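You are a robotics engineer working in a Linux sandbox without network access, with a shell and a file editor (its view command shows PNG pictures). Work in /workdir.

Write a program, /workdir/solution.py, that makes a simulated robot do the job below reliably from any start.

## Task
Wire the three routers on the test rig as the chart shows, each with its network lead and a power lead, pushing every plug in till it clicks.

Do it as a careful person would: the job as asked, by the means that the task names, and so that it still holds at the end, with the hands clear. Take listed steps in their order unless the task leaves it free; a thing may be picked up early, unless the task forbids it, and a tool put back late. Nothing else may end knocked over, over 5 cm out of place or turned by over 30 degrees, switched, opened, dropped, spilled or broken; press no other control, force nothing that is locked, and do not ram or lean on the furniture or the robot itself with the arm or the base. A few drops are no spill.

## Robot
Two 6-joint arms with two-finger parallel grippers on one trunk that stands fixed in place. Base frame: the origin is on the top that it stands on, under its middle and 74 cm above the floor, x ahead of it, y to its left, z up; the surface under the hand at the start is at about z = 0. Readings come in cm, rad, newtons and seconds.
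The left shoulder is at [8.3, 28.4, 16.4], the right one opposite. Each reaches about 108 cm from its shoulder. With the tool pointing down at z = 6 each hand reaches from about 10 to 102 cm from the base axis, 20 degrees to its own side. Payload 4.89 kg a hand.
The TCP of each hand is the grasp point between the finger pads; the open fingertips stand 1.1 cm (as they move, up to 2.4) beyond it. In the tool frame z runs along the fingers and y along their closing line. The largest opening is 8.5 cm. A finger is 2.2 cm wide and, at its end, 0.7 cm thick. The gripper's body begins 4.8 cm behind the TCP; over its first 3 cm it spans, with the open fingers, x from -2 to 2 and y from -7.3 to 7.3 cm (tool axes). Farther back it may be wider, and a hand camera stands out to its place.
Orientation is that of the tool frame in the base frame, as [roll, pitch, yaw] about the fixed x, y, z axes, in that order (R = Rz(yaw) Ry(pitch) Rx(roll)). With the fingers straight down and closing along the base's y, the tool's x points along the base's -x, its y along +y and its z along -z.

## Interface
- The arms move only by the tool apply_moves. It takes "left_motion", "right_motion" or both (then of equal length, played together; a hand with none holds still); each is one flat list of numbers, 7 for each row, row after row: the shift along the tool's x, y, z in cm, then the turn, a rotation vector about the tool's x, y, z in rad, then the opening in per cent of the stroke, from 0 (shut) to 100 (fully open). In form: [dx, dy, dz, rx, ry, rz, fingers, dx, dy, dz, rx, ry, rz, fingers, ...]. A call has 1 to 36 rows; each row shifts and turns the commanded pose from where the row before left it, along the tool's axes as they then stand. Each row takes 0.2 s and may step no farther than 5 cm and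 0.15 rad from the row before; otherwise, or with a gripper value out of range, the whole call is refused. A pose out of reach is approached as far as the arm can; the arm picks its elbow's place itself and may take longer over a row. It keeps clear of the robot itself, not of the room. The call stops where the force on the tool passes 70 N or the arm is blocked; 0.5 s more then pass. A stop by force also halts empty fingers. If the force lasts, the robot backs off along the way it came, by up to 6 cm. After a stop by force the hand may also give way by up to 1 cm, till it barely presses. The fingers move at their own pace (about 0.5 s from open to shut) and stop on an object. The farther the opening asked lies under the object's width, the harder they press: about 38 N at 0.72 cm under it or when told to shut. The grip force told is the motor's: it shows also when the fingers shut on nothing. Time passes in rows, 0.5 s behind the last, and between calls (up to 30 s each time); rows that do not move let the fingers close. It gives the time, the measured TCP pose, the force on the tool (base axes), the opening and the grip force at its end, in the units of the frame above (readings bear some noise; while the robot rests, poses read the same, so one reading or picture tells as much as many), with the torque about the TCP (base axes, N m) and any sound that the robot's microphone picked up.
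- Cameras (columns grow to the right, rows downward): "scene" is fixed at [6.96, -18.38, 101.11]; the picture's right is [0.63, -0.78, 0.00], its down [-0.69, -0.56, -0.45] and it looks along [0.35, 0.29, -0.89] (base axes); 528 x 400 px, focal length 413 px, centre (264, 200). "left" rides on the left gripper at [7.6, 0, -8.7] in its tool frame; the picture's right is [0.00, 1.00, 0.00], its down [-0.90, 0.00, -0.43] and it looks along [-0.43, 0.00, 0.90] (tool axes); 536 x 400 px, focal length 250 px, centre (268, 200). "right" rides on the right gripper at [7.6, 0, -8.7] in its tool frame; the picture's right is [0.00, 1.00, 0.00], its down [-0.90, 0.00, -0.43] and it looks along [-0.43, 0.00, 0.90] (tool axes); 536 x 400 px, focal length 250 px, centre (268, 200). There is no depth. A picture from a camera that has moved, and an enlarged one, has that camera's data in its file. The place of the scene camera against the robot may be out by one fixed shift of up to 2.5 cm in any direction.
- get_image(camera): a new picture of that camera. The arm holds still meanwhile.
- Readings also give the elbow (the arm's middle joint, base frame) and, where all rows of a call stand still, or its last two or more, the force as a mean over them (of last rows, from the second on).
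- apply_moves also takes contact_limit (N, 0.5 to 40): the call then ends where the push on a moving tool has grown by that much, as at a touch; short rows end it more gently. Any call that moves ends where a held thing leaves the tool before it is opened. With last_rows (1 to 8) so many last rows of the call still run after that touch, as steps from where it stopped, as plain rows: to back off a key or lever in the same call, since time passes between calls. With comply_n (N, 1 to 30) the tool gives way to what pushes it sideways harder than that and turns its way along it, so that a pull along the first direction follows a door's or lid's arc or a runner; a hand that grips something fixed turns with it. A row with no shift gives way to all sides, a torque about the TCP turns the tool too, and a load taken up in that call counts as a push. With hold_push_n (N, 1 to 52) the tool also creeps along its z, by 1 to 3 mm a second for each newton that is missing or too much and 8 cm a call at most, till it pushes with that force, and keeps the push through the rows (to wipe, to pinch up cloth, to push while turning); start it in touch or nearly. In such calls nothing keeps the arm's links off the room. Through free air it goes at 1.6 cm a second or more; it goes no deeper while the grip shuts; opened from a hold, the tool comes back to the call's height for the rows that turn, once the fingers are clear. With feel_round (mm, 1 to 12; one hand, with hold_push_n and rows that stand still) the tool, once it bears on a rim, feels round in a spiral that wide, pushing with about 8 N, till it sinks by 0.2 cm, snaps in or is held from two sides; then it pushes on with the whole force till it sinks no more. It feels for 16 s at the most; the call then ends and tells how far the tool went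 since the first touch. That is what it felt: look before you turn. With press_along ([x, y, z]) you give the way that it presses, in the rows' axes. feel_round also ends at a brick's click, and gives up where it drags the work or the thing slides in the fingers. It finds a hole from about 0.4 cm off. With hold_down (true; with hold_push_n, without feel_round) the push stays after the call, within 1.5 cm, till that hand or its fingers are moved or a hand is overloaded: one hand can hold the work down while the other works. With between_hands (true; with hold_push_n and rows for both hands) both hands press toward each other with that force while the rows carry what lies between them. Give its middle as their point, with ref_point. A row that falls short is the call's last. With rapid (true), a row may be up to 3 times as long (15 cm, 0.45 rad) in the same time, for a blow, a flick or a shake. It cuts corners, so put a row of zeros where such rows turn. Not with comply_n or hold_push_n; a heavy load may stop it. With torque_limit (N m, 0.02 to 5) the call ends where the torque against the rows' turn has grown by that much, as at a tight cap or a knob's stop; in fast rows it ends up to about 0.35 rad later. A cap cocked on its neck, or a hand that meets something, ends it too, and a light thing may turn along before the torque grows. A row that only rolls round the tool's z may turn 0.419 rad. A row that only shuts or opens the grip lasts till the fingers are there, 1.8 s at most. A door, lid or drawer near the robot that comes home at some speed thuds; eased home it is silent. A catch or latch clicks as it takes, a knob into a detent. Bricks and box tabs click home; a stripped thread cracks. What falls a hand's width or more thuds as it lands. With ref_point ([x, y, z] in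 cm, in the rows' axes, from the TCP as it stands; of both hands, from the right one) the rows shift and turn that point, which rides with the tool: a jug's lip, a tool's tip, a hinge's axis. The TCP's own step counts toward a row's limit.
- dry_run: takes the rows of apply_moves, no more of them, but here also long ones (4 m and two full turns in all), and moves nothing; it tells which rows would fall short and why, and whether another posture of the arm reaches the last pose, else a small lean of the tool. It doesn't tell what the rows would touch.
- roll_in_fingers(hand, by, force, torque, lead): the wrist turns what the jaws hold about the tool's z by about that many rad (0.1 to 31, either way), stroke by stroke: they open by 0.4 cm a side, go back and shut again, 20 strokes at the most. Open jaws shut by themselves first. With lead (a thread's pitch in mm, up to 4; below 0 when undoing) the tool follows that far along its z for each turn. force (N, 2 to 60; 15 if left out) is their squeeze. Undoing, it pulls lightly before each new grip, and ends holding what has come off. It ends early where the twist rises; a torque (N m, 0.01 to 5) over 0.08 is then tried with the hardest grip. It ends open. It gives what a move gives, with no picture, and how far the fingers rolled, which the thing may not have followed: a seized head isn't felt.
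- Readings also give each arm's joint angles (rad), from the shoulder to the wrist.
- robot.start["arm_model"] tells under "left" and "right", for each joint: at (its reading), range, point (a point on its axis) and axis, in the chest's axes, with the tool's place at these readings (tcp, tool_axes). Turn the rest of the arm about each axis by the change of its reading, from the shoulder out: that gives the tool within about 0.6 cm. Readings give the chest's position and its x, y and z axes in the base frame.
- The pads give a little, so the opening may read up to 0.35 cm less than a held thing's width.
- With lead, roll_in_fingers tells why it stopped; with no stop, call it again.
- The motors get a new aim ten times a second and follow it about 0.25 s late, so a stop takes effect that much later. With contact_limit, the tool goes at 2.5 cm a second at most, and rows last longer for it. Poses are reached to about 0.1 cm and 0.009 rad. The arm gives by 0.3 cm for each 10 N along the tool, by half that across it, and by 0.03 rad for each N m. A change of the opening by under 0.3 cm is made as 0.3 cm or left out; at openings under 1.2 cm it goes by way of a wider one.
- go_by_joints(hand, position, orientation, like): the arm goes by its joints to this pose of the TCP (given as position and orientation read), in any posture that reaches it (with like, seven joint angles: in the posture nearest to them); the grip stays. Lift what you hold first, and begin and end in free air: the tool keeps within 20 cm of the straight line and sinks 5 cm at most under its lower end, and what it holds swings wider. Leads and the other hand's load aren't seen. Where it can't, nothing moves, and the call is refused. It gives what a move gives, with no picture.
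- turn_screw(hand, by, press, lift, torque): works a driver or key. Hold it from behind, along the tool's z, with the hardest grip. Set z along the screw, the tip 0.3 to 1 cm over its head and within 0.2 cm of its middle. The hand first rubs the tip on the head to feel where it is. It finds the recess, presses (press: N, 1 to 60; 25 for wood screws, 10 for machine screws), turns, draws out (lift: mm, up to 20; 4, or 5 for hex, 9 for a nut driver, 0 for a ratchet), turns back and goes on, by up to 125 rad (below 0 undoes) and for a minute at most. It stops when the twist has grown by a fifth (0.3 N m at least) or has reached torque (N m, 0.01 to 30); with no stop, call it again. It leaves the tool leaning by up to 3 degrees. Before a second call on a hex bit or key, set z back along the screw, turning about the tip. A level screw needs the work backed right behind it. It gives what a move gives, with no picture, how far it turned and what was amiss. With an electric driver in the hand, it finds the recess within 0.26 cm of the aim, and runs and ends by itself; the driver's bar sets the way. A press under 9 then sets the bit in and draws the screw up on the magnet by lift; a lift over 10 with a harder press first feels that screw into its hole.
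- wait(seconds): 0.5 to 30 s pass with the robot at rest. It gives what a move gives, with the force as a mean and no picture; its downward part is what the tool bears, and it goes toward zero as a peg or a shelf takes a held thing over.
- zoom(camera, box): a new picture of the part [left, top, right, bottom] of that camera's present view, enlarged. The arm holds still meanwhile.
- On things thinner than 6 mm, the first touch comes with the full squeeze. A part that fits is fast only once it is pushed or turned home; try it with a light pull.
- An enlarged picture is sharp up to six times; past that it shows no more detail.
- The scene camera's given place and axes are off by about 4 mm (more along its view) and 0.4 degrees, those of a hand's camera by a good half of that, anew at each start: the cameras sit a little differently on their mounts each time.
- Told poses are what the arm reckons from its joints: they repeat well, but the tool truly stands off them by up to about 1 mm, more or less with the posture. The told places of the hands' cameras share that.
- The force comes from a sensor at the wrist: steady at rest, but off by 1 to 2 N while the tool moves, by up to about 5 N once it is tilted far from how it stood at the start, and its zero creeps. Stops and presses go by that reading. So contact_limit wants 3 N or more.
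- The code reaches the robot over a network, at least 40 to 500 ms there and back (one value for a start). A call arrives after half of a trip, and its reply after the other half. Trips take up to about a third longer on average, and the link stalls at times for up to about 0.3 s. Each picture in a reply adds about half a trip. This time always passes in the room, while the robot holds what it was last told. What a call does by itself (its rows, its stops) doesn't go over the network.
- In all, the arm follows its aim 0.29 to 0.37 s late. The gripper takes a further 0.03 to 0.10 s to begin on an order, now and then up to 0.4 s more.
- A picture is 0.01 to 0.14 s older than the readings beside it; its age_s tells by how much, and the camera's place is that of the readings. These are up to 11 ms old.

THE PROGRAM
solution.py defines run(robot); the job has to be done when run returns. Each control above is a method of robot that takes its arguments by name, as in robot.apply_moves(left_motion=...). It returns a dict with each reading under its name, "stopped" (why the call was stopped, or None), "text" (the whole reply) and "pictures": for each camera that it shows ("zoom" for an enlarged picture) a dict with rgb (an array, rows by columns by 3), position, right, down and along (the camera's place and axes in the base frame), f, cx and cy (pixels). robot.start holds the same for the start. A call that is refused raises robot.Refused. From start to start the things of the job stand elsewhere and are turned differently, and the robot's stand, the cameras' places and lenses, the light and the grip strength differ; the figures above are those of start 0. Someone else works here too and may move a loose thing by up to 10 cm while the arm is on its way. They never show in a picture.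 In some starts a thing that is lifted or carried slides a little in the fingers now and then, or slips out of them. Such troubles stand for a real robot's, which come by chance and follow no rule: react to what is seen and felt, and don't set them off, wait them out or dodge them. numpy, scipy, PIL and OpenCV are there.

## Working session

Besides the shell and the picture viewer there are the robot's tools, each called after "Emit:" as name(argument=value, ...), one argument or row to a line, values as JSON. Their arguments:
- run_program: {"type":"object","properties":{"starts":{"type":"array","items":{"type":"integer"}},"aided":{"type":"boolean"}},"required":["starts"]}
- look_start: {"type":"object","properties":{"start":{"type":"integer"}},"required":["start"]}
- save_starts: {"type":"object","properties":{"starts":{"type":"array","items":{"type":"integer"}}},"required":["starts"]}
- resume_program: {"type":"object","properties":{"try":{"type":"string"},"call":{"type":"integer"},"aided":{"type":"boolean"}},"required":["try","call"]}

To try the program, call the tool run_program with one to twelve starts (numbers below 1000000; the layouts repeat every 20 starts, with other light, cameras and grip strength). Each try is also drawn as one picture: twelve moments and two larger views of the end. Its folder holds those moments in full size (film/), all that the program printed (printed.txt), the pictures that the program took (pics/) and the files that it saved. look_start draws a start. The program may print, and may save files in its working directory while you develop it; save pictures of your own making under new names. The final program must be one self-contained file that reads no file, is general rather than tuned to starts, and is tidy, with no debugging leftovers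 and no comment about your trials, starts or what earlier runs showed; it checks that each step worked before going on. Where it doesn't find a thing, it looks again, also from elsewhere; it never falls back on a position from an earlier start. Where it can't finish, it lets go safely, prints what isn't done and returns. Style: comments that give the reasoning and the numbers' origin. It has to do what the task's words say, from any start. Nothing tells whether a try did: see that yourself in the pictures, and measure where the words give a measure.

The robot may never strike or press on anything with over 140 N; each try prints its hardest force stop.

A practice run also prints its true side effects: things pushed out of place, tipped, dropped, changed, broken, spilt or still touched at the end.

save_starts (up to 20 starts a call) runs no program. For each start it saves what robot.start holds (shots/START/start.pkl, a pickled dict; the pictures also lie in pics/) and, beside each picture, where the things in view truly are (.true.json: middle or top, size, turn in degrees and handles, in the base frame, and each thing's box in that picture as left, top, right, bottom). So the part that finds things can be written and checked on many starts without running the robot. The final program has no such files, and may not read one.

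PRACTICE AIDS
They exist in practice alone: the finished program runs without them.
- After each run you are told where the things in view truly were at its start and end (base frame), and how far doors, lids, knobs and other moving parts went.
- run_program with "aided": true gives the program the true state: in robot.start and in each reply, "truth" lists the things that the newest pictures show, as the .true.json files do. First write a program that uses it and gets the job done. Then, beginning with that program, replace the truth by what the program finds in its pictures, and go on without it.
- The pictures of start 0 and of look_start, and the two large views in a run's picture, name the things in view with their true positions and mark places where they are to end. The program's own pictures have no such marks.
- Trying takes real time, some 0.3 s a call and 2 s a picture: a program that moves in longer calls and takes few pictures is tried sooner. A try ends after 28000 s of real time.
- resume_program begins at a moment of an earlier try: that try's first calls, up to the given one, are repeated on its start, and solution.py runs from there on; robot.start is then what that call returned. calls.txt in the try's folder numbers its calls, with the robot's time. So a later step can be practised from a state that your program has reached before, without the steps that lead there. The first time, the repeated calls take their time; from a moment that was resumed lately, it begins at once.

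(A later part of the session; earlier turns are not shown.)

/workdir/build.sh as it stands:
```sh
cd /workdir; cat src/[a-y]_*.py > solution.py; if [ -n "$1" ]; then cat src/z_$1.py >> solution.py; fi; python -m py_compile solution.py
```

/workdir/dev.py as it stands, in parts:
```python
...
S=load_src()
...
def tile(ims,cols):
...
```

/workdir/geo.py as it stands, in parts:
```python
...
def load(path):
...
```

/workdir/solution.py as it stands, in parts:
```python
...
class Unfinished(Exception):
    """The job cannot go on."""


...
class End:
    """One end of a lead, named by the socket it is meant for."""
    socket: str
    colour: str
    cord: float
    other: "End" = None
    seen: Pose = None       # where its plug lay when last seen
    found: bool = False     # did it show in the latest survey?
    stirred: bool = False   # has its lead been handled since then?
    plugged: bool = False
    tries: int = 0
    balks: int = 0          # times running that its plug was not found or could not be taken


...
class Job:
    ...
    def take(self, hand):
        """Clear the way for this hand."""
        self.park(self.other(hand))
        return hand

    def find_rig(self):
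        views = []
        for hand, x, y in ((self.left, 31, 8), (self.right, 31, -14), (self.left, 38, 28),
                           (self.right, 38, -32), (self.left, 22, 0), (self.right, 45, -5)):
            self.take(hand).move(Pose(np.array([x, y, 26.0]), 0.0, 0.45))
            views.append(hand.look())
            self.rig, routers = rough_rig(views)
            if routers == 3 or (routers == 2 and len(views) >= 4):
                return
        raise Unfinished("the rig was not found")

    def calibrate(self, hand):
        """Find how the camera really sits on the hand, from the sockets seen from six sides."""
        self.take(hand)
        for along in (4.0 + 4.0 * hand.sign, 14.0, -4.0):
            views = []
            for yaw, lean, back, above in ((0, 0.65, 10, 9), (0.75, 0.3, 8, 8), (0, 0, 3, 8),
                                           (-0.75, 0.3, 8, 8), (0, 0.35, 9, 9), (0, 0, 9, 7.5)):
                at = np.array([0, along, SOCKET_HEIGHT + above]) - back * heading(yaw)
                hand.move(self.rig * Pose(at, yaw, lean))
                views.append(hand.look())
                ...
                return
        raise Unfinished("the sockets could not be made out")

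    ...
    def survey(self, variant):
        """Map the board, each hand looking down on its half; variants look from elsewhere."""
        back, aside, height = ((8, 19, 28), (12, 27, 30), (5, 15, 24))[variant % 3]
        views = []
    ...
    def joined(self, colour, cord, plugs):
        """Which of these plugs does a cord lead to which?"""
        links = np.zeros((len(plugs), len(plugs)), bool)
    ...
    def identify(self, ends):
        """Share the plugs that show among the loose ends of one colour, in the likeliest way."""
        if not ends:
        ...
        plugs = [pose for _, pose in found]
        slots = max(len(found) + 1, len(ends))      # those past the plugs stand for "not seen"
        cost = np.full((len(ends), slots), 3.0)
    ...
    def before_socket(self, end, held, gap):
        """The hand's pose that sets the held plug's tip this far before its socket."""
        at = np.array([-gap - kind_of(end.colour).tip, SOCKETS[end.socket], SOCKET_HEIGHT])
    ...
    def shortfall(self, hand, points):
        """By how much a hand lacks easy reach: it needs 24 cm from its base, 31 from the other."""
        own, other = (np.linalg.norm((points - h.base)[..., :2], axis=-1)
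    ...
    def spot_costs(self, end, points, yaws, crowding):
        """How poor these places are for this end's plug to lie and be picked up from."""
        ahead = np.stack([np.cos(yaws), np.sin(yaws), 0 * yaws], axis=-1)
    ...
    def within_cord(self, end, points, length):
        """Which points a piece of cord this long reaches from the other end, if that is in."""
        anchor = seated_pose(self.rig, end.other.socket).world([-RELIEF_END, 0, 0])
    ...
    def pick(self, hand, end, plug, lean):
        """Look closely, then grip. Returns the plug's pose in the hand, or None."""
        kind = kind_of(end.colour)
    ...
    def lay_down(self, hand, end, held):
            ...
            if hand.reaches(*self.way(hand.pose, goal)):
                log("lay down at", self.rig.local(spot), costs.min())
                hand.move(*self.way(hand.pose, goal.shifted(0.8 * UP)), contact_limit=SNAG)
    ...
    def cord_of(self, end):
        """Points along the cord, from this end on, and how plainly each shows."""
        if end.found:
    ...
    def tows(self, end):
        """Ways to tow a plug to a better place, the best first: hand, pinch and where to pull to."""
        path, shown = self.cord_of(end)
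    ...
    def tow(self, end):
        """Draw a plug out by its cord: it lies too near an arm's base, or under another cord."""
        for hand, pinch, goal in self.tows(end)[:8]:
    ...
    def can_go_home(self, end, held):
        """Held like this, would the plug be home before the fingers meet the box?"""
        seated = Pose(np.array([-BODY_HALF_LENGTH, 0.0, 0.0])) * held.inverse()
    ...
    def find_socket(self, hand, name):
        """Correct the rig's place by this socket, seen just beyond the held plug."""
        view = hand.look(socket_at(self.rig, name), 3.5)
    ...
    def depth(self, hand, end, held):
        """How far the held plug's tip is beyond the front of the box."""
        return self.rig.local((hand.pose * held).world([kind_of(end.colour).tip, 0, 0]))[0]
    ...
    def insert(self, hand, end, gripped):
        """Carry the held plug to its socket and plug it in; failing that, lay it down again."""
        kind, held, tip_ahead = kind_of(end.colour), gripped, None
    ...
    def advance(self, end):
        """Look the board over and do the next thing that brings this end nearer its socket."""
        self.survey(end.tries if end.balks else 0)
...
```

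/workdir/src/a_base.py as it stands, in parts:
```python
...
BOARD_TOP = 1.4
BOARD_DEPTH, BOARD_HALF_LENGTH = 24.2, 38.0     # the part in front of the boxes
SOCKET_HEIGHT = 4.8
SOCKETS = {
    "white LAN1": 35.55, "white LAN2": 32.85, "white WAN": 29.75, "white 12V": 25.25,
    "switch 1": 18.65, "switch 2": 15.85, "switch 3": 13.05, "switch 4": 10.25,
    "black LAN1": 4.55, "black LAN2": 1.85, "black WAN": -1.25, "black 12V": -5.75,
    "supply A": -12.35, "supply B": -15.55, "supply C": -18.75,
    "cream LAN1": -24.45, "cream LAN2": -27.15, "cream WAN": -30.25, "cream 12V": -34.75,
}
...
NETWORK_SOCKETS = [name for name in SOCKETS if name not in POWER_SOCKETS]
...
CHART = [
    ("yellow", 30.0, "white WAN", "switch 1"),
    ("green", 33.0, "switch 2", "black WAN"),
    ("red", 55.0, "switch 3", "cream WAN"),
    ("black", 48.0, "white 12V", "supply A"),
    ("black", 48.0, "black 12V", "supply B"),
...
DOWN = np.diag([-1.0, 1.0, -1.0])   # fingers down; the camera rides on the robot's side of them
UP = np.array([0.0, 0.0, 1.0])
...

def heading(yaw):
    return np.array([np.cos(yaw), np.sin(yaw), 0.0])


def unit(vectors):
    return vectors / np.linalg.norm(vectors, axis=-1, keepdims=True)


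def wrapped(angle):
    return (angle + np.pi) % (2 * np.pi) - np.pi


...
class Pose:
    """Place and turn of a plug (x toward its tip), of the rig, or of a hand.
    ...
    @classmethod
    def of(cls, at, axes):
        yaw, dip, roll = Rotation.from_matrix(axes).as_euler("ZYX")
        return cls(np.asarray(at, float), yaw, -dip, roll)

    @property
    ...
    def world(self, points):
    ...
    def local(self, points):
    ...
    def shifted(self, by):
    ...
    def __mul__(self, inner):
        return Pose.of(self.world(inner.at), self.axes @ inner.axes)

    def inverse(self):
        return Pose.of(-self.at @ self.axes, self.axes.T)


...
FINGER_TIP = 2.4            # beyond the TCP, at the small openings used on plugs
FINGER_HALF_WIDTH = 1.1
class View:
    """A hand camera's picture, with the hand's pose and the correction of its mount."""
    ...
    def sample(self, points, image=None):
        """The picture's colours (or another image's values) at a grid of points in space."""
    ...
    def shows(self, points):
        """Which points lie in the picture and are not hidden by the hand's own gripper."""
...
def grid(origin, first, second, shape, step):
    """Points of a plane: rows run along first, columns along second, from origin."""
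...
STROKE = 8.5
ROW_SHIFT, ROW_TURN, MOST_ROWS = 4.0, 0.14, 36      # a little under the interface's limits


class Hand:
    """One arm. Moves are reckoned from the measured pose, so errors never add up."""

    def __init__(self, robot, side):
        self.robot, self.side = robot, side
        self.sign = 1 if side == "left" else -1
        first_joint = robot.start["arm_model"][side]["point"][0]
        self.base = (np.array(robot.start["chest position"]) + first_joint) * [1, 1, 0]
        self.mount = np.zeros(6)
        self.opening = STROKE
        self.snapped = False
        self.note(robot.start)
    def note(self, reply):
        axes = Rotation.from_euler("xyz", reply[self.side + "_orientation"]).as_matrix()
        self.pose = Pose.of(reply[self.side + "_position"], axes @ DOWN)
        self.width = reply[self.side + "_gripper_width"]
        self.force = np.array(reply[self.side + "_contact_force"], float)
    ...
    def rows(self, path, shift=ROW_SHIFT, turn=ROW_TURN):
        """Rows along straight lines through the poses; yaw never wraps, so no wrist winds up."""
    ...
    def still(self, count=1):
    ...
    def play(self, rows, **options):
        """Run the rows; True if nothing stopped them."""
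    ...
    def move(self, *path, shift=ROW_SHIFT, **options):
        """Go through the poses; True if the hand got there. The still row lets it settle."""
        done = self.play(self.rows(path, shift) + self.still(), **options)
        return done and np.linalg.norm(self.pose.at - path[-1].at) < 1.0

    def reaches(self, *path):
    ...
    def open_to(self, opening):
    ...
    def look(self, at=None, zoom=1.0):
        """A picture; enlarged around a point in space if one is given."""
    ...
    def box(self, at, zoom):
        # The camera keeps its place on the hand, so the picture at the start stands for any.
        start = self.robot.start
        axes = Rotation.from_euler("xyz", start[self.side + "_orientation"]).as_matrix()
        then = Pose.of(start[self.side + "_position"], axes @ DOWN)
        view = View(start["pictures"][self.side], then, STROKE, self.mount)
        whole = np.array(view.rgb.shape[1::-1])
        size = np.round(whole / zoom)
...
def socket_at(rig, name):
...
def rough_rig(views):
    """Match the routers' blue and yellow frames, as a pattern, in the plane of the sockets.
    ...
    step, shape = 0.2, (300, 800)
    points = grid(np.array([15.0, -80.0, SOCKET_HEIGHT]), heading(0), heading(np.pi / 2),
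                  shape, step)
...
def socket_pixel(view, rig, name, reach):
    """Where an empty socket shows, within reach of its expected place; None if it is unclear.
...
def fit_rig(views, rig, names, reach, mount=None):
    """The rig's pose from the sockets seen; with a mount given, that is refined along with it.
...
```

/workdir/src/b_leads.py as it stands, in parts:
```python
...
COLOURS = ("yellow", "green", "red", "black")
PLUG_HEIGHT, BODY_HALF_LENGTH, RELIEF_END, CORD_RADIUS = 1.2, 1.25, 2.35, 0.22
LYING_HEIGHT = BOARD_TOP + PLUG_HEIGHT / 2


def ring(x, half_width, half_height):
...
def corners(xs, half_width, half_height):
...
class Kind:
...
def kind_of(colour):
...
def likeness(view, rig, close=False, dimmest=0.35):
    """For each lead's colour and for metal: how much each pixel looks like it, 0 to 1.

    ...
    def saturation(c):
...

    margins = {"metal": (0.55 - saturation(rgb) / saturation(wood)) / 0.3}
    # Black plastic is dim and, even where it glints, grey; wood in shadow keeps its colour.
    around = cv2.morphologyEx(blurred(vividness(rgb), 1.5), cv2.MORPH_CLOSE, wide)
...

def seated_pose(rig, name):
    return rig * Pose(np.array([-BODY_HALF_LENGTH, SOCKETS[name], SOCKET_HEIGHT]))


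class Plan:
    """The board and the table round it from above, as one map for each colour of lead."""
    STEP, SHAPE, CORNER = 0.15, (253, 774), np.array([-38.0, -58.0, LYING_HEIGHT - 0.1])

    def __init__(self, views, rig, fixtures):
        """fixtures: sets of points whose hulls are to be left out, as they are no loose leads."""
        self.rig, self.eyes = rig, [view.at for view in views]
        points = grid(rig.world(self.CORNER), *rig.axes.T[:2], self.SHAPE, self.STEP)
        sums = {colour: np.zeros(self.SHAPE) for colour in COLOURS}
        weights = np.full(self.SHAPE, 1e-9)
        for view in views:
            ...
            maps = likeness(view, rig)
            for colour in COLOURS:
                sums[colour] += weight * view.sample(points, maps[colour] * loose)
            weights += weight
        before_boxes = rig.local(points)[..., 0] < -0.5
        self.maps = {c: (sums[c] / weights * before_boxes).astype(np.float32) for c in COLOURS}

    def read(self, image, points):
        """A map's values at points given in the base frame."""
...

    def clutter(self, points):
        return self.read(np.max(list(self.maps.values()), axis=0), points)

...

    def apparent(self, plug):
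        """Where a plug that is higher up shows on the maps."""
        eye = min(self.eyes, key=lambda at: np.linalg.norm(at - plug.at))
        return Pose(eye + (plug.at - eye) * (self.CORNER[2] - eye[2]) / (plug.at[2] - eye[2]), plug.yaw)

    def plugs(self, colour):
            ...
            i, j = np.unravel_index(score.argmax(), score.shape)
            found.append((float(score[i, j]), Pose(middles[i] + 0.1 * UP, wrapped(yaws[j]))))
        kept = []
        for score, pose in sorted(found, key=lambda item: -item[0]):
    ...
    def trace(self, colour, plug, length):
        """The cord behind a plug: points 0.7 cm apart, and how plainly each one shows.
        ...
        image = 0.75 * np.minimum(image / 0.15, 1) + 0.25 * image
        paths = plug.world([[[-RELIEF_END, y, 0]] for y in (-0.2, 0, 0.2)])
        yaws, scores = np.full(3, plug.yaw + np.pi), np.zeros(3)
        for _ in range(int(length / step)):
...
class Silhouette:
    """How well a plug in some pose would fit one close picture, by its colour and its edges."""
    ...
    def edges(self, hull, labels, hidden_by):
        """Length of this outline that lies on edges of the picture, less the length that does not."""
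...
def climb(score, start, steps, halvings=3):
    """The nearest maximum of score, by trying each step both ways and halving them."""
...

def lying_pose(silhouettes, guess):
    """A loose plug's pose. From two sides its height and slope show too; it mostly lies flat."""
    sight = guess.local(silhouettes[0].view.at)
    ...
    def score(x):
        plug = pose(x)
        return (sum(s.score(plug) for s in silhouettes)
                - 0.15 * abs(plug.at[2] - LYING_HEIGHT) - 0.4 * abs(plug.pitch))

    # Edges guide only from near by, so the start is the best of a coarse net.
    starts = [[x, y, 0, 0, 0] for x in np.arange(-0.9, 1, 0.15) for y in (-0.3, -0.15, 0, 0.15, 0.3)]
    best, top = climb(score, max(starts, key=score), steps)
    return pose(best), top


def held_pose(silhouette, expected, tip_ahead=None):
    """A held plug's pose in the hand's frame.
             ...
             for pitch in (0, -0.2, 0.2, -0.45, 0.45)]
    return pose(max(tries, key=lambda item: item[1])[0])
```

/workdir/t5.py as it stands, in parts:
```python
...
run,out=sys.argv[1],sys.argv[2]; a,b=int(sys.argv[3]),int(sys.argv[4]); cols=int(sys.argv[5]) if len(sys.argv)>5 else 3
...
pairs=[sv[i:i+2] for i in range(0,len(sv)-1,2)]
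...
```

View /workdir/view/s1a.png

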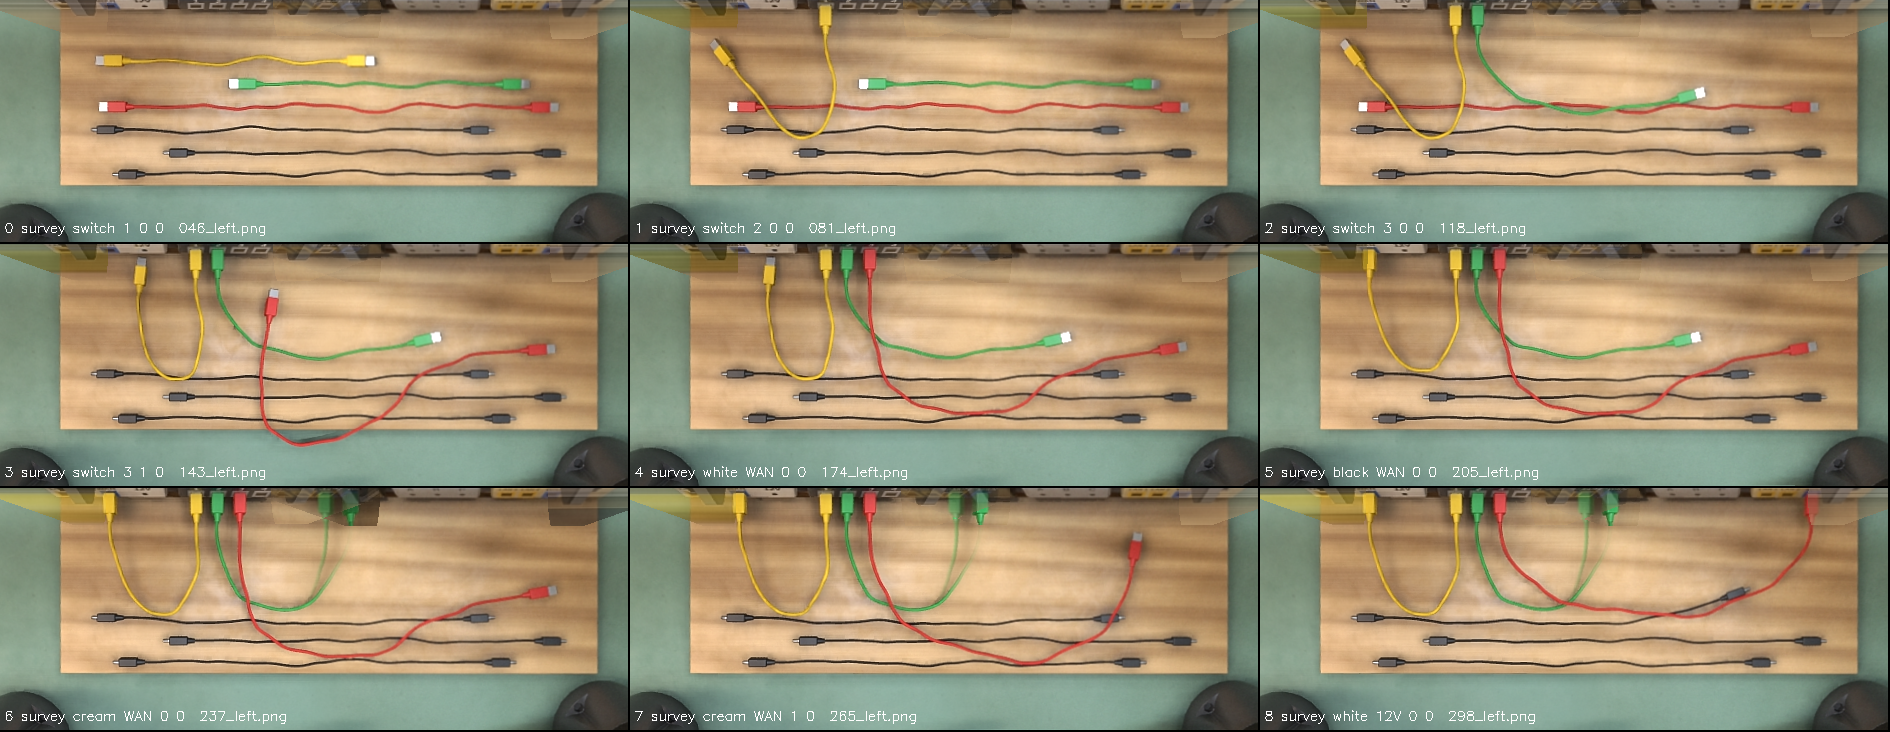

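View /workdir/view/s1b.png

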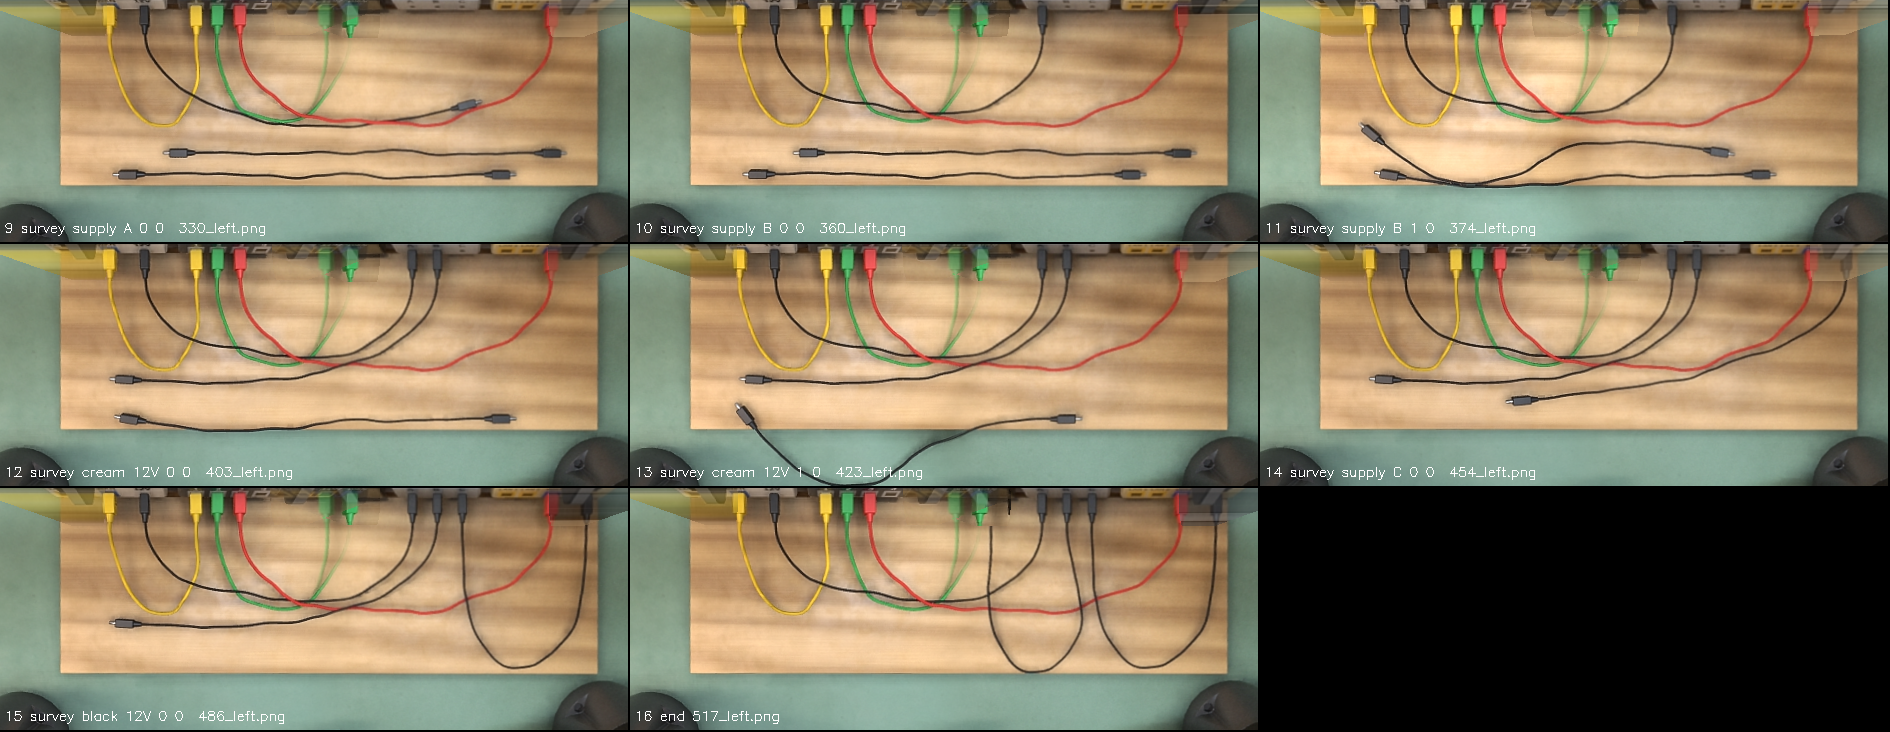

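```bash
cd /workdir && cp -r src src_019 && python - <<'EOF'
import re
p='src/a_base.py'; s=open(p).read()
s=s.replace('''def heading(yaw):
    return np.array([np.cos(yaw), np.sin(yaw), 0.0])
''','''def heading(yaw):
    return np.stack([np.cos(yaw), np.sin(yaw), 0.0 * yaw], axis=-1)


def bearing(vectors):
    return np.arctan2(vectors[..., 1], vectors[..., 0])


def distance(first, second):
    return np.linalg.norm(first - second, axis=-1)
''')
s=s.replace('''    def of(cls, at, axes):
        yaw, dip, roll = Rotation.from_matrix(axes).as_euler("ZYX")
        return cls(np.asarray(at, float), yaw, -dip, roll)
''','''    def of(cls, at, axes, near=0.0):
        """Of the yaws that give these axes, the one nearest to near is taken."""
        yaw, dip, roll = Rotation.from_matrix(axes).as_euler("ZYX")
        return cls(np.asarray(at, float), near + wrapped(yaw - near), -dip, roll)
''')
s=s.replace('''        return Pose.of(self.world(inner.at), self.axes @ inner.axes)
''','''        return Pose.of(self.world(inner.at), self.axes @ inner.axes, self.yaw + inner.yaw)
''')
s=s.replace('''        return Pose.of(-self.at @ self.axes, self.axes.T)
''','''        return Pose.of(-self.at @ self.axes, self.axes.T, -self.yaw)

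    def raised(self, height):
        return self.shifted(max(0.0, height - self.at[2]) * UP)
''')
s=s.replace('''ROW_SHIFT, ROW_TURN, MOST_ROWS = 4.0, 0.14, 36      # a little under the interface's limits

''','''ROW_SHIFT, ROW_TURN, MOST_ROWS = 4.0, 0.14, 36      # a little under the interface's limits
TRAVEL_HEIGHT = 16.0        # of the TCP with empty fingers; the boxes are 8.2 high


def told_pose(reply, side):
    """A hand's pose. Its wrist can turn past a half turn; the joints tell which way it has."""
    joints = reply[side + "_joint angles"]
    axes = Rotation.from_euler("xyz", reply[side + "_orientation"]).as_matrix()
    return Pose.of(reply[side + "_position"], axes @ DOWN, joints[-1] - joints[0])

''')
s=s.replace('''        self.mount = np.zeros(6)
        self.opening = STROKE
''','''        # High and out on its own side, where the other arm has the whole rig to itself.
        self.parked = Pose(np.array([36.0, self.sign * 45.0, 37.0]))
        self.mount = np.zeros(6)
        self.opening = STROKE
''')
s=s.replace('''        axes = Rotation.from_euler("xyz", reply[self.side + "_orientation"]).as_matrix()
        self.pose = Pose.of(reply[self.side + "_position"], axes @ DOWN)
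''','''        self.pose = told_pose(reply, self.side)
''')
s=s.replace('''        return done and np.linalg.norm(self.pose.at - path[-1].at) < 1.0
''','''        return (done and distance(self.pose.at, path[-1].at) < 1.0
                and abs(self.pose.yaw - path[-1].yaw) < 0.1)

    def travel(self, goal):
        """Go over the top of the rig to a pose; an arm that gets stuck is unwound and tries again."""
        def go():
            return self.move(self.pose.raised(TRAVEL_HEIGHT), goal.raised(TRAVEL_HEIGHT), goal)
        return go() or (self.unwind() and go())

    def unwind(self):
        """Park by the joints, in the posture of the start."""
        log("UNWIND", self.side, self.pose.at, self.pose.yaw, self.pose.pitch, self.stopped)
        self.move(self.pose.raised(self.parked.at[2]))
        try:
            self.note(self.robot.go_by_joints(
                hand=self.side, position=self.parked.at.tolist(), orientation=[np.pi, 0.0, np.pi],
                like=list(self.robot.start[self.side + "_joint angles"])))
        except self.robot.Refused:
            return False
        return not self.stopped

    def park(self):
        if distance(self.pose.at, self.parked.at) > 2.0:
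            self.travel(self.parked)
''')
s=s.replace('''        start = self.robot.start
        axes = Rotation.from_euler("xyz", start[self.side + "_orientation"]).as_matrix()
        then = Pose.of(start[self.side + "_position"], axes @ DOWN)
        view = View(start["pictures"][self.side], then, STROKE, self.mount)
''','''        then = told_pose(self.robot.start, self.side)
        view = View(self.robot.start["pictures"][self.side], then, STROKE, self.mount)
''')
s=s.replace("heading(0), heading(np.pi / 2)","heading(0.0), heading(np.pi / 2)")
open(p,'w').write(s)

p='src/b_leads.py'; s=open(p).read()
s=s.replace('''def seated_pose(rig, name):
    return rig * Pose(np.array([-BODY_HALF_LENGTH, SOCKETS[name], SOCKET_HEIGHT]))
''','''def seated_pose(rig, name):
    return rig * Pose(np.array([-BODY_HALF_LENGTH, SOCKETS[name], SOCKET_HEIGHT]))


def beyond_board(rig, points):
    """How far points lie beyond the board's edge; below zero on the board."""
    x, y, _ = rig.local(points).T
    return np.maximum(-x - BOARD_DEPTH, np.abs(y) - BOARD_HALF_LENGTH)


def lying_height(rig, at):
    return LYING_HEIGHT if beyond_board(rig, at) < 0 else PLUG_HEIGHT / 2
''')
s=s.replace('''    margins = {"metal": (0.55 - saturation(rgb) / saturation(wood)) / 0.3}
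''','''    margins = {"metal": (0.55 - saturation(rgb) / saturation(wood)) / 0.3,
               "wood": (rgb[..., 0] - rgb[..., 1]) / (rgb.max(axis=-1) + 15.0) / 0.2}
''')
s=s.replace('''    """For each lead's colour and for metal: how much''','''    """For each lead's colour, metal and wood: how much''')
s=s.replace('''        sums = {colour: np.zeros(self.SHAPE) for colour in COLOURS}
''','''        sums = {name: np.zeros(self.SHAPE) for name in (*COLOURS, "wood")}
''')
s=s.replace('''            for colour in COLOURS:
                sums[colour] += weight * view.sample(points, maps[colour] * loose)
''','''            for name in sums:
                sums[name] += weight * view.sample(points, maps[name] * loose)
''')
s=s.replace('''        self.maps = {c: (sums[c] / weights * before_boxes).astype(np.float32) for c in COLOURS}
''','''        self.maps = {c: (sums[c] / weights * before_boxes).astype(np.float32) for c in COLOURS}
        self.wood = (sums["wood"] / weights).astype(np.float32)
''')
s=s.replace('''    def clutter(self, points):
''','''    def board(self):
        """Where the board lies in the rig's supposed frame, by its front and side edges."""
        front = [(-BOARD_DEPTH, y, 0, 1, 0, 0) for y in np.linspace(-30, 30, 21)]
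        sides = [(x, side * BOARD_HALF_LENGTH, 0, 0, -side, 0)
                 for x in np.linspace(-22, -12, 8) for side in (-1, 1)]
        edge, inward = np.hsplit(np.array(front + sides), 2)
        # Wide gaps draw the fit in from afar, narrow ones make it sharp.
        gaps = np.array([0.15, 0.3, 0.6, 1.5, 3, 6, 10])[:, None, None] * inward

        def pose(x):
            return Pose(np.r_[x[:2], 0.0], x[2])

        def contrast(x):
            inside, outside = self.read(self.wood, (self.rig * pose(x)).world([edge + gaps, edge - gaps]))
            return (inside - outside).mean()

        return pose(climb(contrast, np.zeros(3), np.diag([3.0, 3.0, 0.08]), halvings=5)[0])

    def clutter(self, points):
''')
s=s.replace('''    def apparent(self, plug):
        """Where a plug that is higher up shows on the maps."""
        eye = min(self.eyes, key=lambda at: np.linalg.norm(at - plug.at))
        return Pose(eye + (plug.at - eye) * (self.CORNER[2] - eye[2]) / (plug.at[2] - eye[2]), plug.yaw)
''','''    def at_height(self, plug, height):
        """The pose at another height that shows in the same place on the maps."""
        eye = min(self.eyes, key=lambda at: distance(at, plug.at))
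        return Pose(eye + (plug.at - eye) * (height - eye[2]) / (plug.at[2] - eye[2]), plug.yaw)
''')
s=s.replace('''            found.append((float(score[i, j]), Pose(middles[i] + 0.1 * UP, wrapped(yaws[j]))))
''','''            found.append((float(score[i, j]), self.at_height(Pose(middles[i], wrapped(yaws[j])),
                                                             lying_height(self.rig, middles[i]))))
''')
s=s.replace('''        paths = plug.world([[[-RELIEF_END, y, 0]] for y in (-0.2, 0, 0.2)])
''','''        paths = self.at_height(plug, self.CORNER[2]).world([[[-RELIEF_END, y, 0]] for y in (-0.2, 0, 0.2)])
''')
s=s.replace('''def lying_pose(silhouettes, guess):
''','''def beyond_noise(value, noise):
    return value if abs(value) > noise else 0.0


def lying_pose(silhouettes, guess):
''')
s=s.replace('''        plug = pose(x)
        return (sum(s.score(plug) for s in silhouettes)
                - 0.15 * abs(plug.at[2] - LYING_HEIGHT) - 0.4 * abs(plug.pitch))
''','''        return sum(s.score(pose(x)) for s in silhouettes) - 0.15 * abs(x[2]) - 0.4 * abs(x[4])
''')
s=s.replace('''    best, top = climb(score, max(starts, key=score), steps)
    return pose(best), top
''','''    best, top = climb(score, max(starts, key=score), steps)
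    best[4] = beyond_noise(best[4], PITCH_NOISE)
    return pose(best), top
''')
s=s.replace('''    return pose(max(tries, key=lambda item: item[1])[0])
''','''    best = max(tries, key=lambda item: item[1])[0]
    log("   raw held", best)
    best[3] = beyond_noise(best[3], PITCH_NOISE)
    return pose(best)
''')
s=s.replace('''LYING_HEIGHT = BOARD_TOP + PLUG_HEIGHT / 2
''','''LYING_HEIGHT = BOARD_TOP + PLUG_HEIGHT / 2
PITCH_NOISE = 0.08      # a plug's slope is not seen more finely than this
''')
open(p,'w').write(s)
EOF
cat > src/d_job.py <<'EOF'


# ---------------------------------------------------------------- the job
# Leads nearest the boxes go first, so that no plug has to come out from under a finished loop.
# The loop to the black router would hang right across the last lead, so it is closed after it.
ORDER = ["switch 1", "white WAN", "switch 2", "switch 3", "black WAN", "cream WAN",
         "white 12V", "supply A", "supply B", "cream 12V", "supply C", "black 12V"]
PATIENCE, MOST_TRIES = 8, 8       # an end waits for the others after so many tries
CHECK_GAP = 4.3         # between tip and box, where the held plug shows against the board
CARRY_HEIGHT = 9.0      # of a held plug: above the plugs that are in, and their cords
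GRIP_BEHIND = 0.45      # behind the body's middle, so the fingers stay off the box at the end
GRIP_DEPTH = 0.75       # only the fingers' thin ends fit between the plugs in the switch
WRIST = 27.0            # above the TCP; it is the wrist that cannot come close to an arm's base
LEANS = (0.0, 0.1, 0.2, 0.3, 0.45, 0.6)
TOUCH = 4.0             # the moving force sensor is off by 2 N
SNAG = 6.0              # a plug that is home comes out again at about 8 N
CLICK, HARDEST = 17.0, 20.0     # a straight plug clicks by the first; the rig slides past the second
ENTERED = 0.3           # a tip that meets the box reads 0.15 deep, as the pads give


class Unfinished(Exception):
    """The job cannot go on."""


@dataclass(eq=False)
class End:
    """One end of a lead, named by the socket it is meant for."""
    socket: str
    colour: str
    cord: float
    other: "End" = None
    seen: Pose = None       # where its plug lay when last seen
    found: bool = False     # did it show in the latest survey?
    stirred: bool = False   # has its lead been handled since then?
    plugged: bool = False
    tries: int = 0
    balks: int = 0          # times running that its plug was not found or could not be taken
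    shifts: int = 0         # times that it was moved for another plug's sake

    @property
    def kind(self):
        return kind_of(self.colour)

    def loop_depth(self):
        """How far out from the boxes the finished lead will hang, taken as half an ellipse."""
        span = SOCKETS[self.socket] - SOCKETS[self.other.socket]
        return BODY_HALF_LENGTH + RELIEF_END + np.sqrt(2 * (self.cord / np.pi) ** 2 - span ** 2 / 4)


def grip_on(plug, lean):
    """The hand's pose that holds this plug; leaning fingers stay higher, for their low corner."""
    depth = GRIP_DEPTH - max(0.0, FINGER_HALF_WIDTH * np.sin(lean) - 0.25)
    tips = plug * Pose(np.array([-GRIP_BEHIND, 0.0, PLUG_HEIGHT / 2 - depth]), 0.0, lean)
    return Pose(tips.world(FINGER_TIP * UP), plug.yaw, tips.pitch)


class Job:
    def __init__(self, robot):
        self.left, self.right = self.hands = Hand(robot, "left"), Hand(robot, "right")
        self.active = self.left
        self.rig = self.plan = None
        self.poor_pinches = []
        ends = {}
        for colour, cord, *sockets in CHART:
            first, second = (End(socket, colour, cord) for socket in sockets)
            first.other, second.other = second, first
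            ends.update({first.socket: first, second.socket: second})
        self.ends = [ends[socket] for socket in ORDER]

    # ------------------------------------------------------------ getting ready
    def other(self, hand):
        return self.right if hand is self.left else self.left

    def take(self, hand):
        """Clear the way for this hand."""
        self.other(hand).park()
        self.active = hand
        return hand

    def find_rig(self):
        views = []
        for hand, x, y in ((self.left, 31, 8), (self.right, 31, -14), (self.left, 38, 28),
                           (self.right, 38, -32), (self.left, 22, 0), (self.right, 45, -5)):
            self.take(hand).travel(Pose(np.array([x, y, 26.0]), 0.0, 0.45))
            views.append(hand.look())
            self.rig, routers = rough_rig(views)
            if routers == 3 or (routers == 2 and len(views) >= 4):
                return
        raise Unfinished("the rig was not found")

    def calibrate(self, hand):
        """Find how the camera really sits on the hand, from the sockets seen from six sides."""
        self.take(hand)
        for along in (4.0 + 4.0 * hand.sign, 14.0, -4.0):
            views = []
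            for yaw, lean, back, above in ((0, 0.65, 10, 9), (0.75, 0.3, 8, 8), (0, 0, 3, 8),
                                           (-0.75, 0.3, 8, 8), (0, 0.35, 9, 9), (0, 0, 9, 7.5)):
                at = np.array([0, along, SOCKET_HEIGHT + above]) - back * heading(yaw)
                hand.move(self.rig * Pose(at, yaw, lean))
                views.append(hand.look())
            rig = self.rig
            for names, reach in ((NETWORK_SOCKETS, 1.2), (NETWORK_SOCKETS, 0.6), (SOCKETS, 0.3)):
                rig, mount, agreeing = fit_rig(views, rig, names, reach, hand.mount)
            log(hand.side, agreeing, rig.at, np.degrees(rig.yaw), mount[:3], mount[3:] * 1000)
            if agreeing >= 28:
                self.rig, hand.mount = rig, mount
                return
        raise Unfinished("the sockets could not be made out")

    def get_ready(self):
        for hand in self.hands:
            hand.move(hand.pose.raised(hand.parked.at[2]))
        self.left.park()
        self.find_rig()
        for hand in self.hands[::-1]:
            self.calibrate(hand)

    # ------------------------------------------------------------ keeping track of the plugs
    def look_down(self, variant):
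        """Map the board, each hand looking down on its half; variants look from elsewhere."""
        back, aside, height = ((8, 19, 28), (12, 27, 30), (5, 15, 24))[variant % 3]
        views = []
        for hand in (self.active, self.other(self.active)):
            hand.opening = STROKE
            hand.travel(self.rig * Pose(np.array([-back, hand.sign * aside, height]), 0.0, -0.25))
            views.append(hand.look())
        fixtures = [seated_pose(self.rig, end.socket).world(corners((-1.6, 1.6), 1.0, 0.9))
                    for end in self.ends if end.plugged]
        fixtures += [hand.base + np.vstack([ring(z, 10.5, 10.5) for z in (0, 15)])[:, ::-1]
                     for hand in self.hands]
        self.plan = Plan(views, self.rig, fixtures)

    def survey(self, variant=0):
        """Find the loose plugs, and the rig again if it has been moved."""
        for _ in range(3):
            self.look_down(variant)
            board = self.plan.board()
            log("board", board.at, board.yaw * 100)
            if np.linalg.norm(board.at) < 0.7 and abs(board.yaw) < 0.02:
                break
            self.rig = self.rig * board
            for end in self.ends:
                end.stirred = True
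        for colour in COLOURS:
            self.identify([end for end in self.ends if end.colour == colour and not end.plugged])

    def joined(self, colour, cord, plugs):
        """Which of these plugs does a cord lead to which?"""
        links = np.zeros((len(plugs), len(plugs)), bool)
        for i, plug in enumerate(plugs):
            path, _ = self.plan.trace(colour, plug, cord + 1.5)
            for j, other in enumerate(plugs):
                last = other.local(path[-8:])
                arrives = np.hypot(last[:, 0] + RELIEF_END + 1, last[:, 1]).min() < 0.8
                if i != j and arrives and last[-1, 0] > last[0, 0] + 3:
                    links[i, j] = links[j, i] = True
        return links

    def identify(self, ends):
        """Share the plugs that show among the loose ends of one colour, in the likeliest way."""
        if not ends:
            return
        found = self.plan.plugs(ends[0].colour)[:len(ends) + 1]
        plugs = [pose for _, pose in found]
        slots = max(len(found) + 1, len(ends))      # those past the plugs stand for "not seen"
        cost = np.full((len(ends), slots), 3.0)
        for (k, end), (j, (score, plug)) in itertools.product(enumerate(ends), enumerate(found)):
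            cost[k, j] = 4 * (1.2 - score)
            if end.seen is None:    # of like leads, the one nearest the boxes is begun first
                turn = min(ORDER.index(end.socket), ORDER.index(end.other.socket))
                cost[k, j] += 0.004 * (turn - len(ORDER) / 2) * self.rig.local(plug.at)[0]
            else:
                moved = (np.log1p(distance(plug.at, end.seen.at) / 1.5)
                         + 0.5 * abs(wrapped(plug.yaw - end.seen.yaw)))
                cost[k, j] += (0.3 if end.stirred else 0.8) * moved
            if not self.within_cord(end, plug.at, end.cord + RELIEF_END + 1.0):
                cost[k, j] += 10
        choices = np.array(list(itertools.permutations(range(slots), len(ends))))
        totals = cost[np.arange(len(ends)), choices].sum(axis=1)
        if len(ends) > 2 or (len(ends) == 2 and ends[0].other is not ends[1]):
            links = np.zeros((slots, slots))
            links[:len(plugs), :len(plugs)] = self.joined(ends[0].colour, ends[0].cord, plugs)
            for a, b in itertools.combinations(range(len(ends)), 2):
                totals += (-3 if ends[a].other is ends[b] else 3) * links[choices[:, a], choices[:, b]]
        for end, j in zip(ends, choices[totals.argmin()]):
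            end.found = j < len(plugs)
            if end.found:
                end.seen, end.stirred = plugs[j], False
        for end in ends:    # the plug farther left goes to the socket farther left
            other = end.other
            if end.found and other in ends and other.found and (
                    (SOCKETS[end.socket] - SOCKETS[other.socket])
                    * (self.rig.local(end.seen.at) - self.rig.local(other.seen.at))[1] < 0):
                end.seen, other.seen = other.seen, end.seen

    # ------------------------------------------------------------ choosing places and grips
    def before_socket(self, end, held, gap):
        """The hand's pose that sets the held plug's tip this far before its socket."""
        at = np.array([-gap - end.kind.tip, SOCKETS[end.socket], SOCKET_HEIGHT])
        return self.rig * Pose(at) * held.inverse()

    def way(self, start, goal):
        """Out from under the boxes' fronts, then up, over and down.

        It goes forward before it goes sideways, as an arm cannot pass close by its own base.
        """
        back = max(0.0, self.rig.local(start.at)[0] + 5.0)
        clear = start.shifted(0.3 * UP - back * self.rig.axes[:, 0])
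        height = CARRY_HEIGHT + FINGER_TIP
        up, over = clear.raised(height), goal.raised(height)
        at = np.array([max(up.at[0], over.at[0]), 0.7 * up.at[1] + 0.3 * over.at[1], height])
        return [clear, up, Pose(at, (up.yaw + over.yaw) / 2, (up.pitch + over.pitch) / 2), over, goal]

    def shortfall(self, hand, points):
        """By how much a hand lacks easy reach: it needs 24 cm from its base, 31 from the other."""
        own, other = (distance(points[..., :2], h.base[:2]) for h in (hand, self.other(hand)))
        return np.maximum(np.maximum(25.5 - own, 32.0 - other), 0)

    def anchor(self, end):
        """Where the cord leaves this end's plug once that is home."""
        return seated_pose(self.rig, end.socket).world([-RELIEF_END, 0, 0])

    def within_cord(self, end, points, length):
        """Which points a piece of cord this long reaches from the other end, if that is in."""
        return (distance(points, self.anchor(end.other)) < length) | (not end.other.plugged)

    def spot_costs(self, end, points, yaws, crowding):
        """How poor these places are for this end's plug to lie and be picked up from."""
        covered = np.mean([self.plan.read(crowding, (points + x * heading(yaws))[None])[0]
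                           for x in (-1.5, 0, 1.5)], axis=0)
        socket = socket_at(self.rig, end.socket)
        out_of_reach = np.min([self.shortfall(hand, points) + 0.5 * self.shortfall(hand, socket)
                               for hand in self.hands], axis=0)
        cramped = np.maximum(self.rig.local(points)[:, 0] + 8.0, beyond_board(self.rig, points) + 2.0)
        return 12 * covered + 0.5 * out_of_reach + 0.5 * np.maximum(cramped, 0)

    def choose(self, end, leans, route):
        """A hand, the plug's pose and the least lean that take it along a route; or None.

        Leaning takes the wrist away from the arm's base. A plug that points at the robot can be
        approached by turning the wrist either way.
        """
        yaw = wrapped(end.seen.yaw)
        yaws = [yaw] + [yaw - 2 * np.pi * np.sign(yaw)] * int(abs(yaw) > 2.0)
        leftward = end.seen.at[1] + socket_at(self.rig, end.socket)[1] > 0
        for hand in self.hands if leftward else self.hands[::-1]:
            for lean, yaw in itertools.product(leans, yaws):
                plug = Pose(end.seen.at, yaw, end.seen.pitch)
                grip = grip_on(plug, lean)
                if self.shortfall(hand, grip.world(WRIST * UP)) > 5:
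                    continue
                # The close look may put the plug a little nearer to the base.
                nearer = grip.shifted(0.7 * unit(hand.base - grip.at))
                if self.take(hand).reaches(grip.raised(TRAVEL_HEIGHT), nearer,
                                           *route(grip, grip.inverse() * plug)):
                    return hand, plug, lean
        return None

    # ------------------------------------------------------------ moving a plug
    def look_closely(self, hand, end, plug, lean):
        """The plug's exact pose, from one side and from above it; None if it is not there."""
        hover = grip_on(plug, lean).shifted(7.0 * UP).raised(11.0)
        side = plug.axes[:, 1] * np.sign(plug.axes[:, 1] @ (plug.at - hand.base))
        if self.rig.local(plug.at + 9.0 * side)[0] > 2.0:     # the chart stands behind the boxes
            side = 0.6 * side
        silhouettes = []
        for pose in (hover.shifted(9.0 * side).raised(TRAVEL_HEIGHT), hover):
            if not hand.move(hand.pose.raised(pose.at[2]), pose) and pose is hover:
                hand.unwind()
                return None
            silhouettes.insert(0, Silhouette(hand.look(plug.at, 2.5), self.rig, end.colour, plug))
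        closer, score = lying_pose(silhouettes, plug)
        _, reversed_score = lying_pose(silhouettes, Pose(plug.at, plug.yaw + np.pi))
        share = min(silhouette.share(closer) for silhouette in silhouettes)
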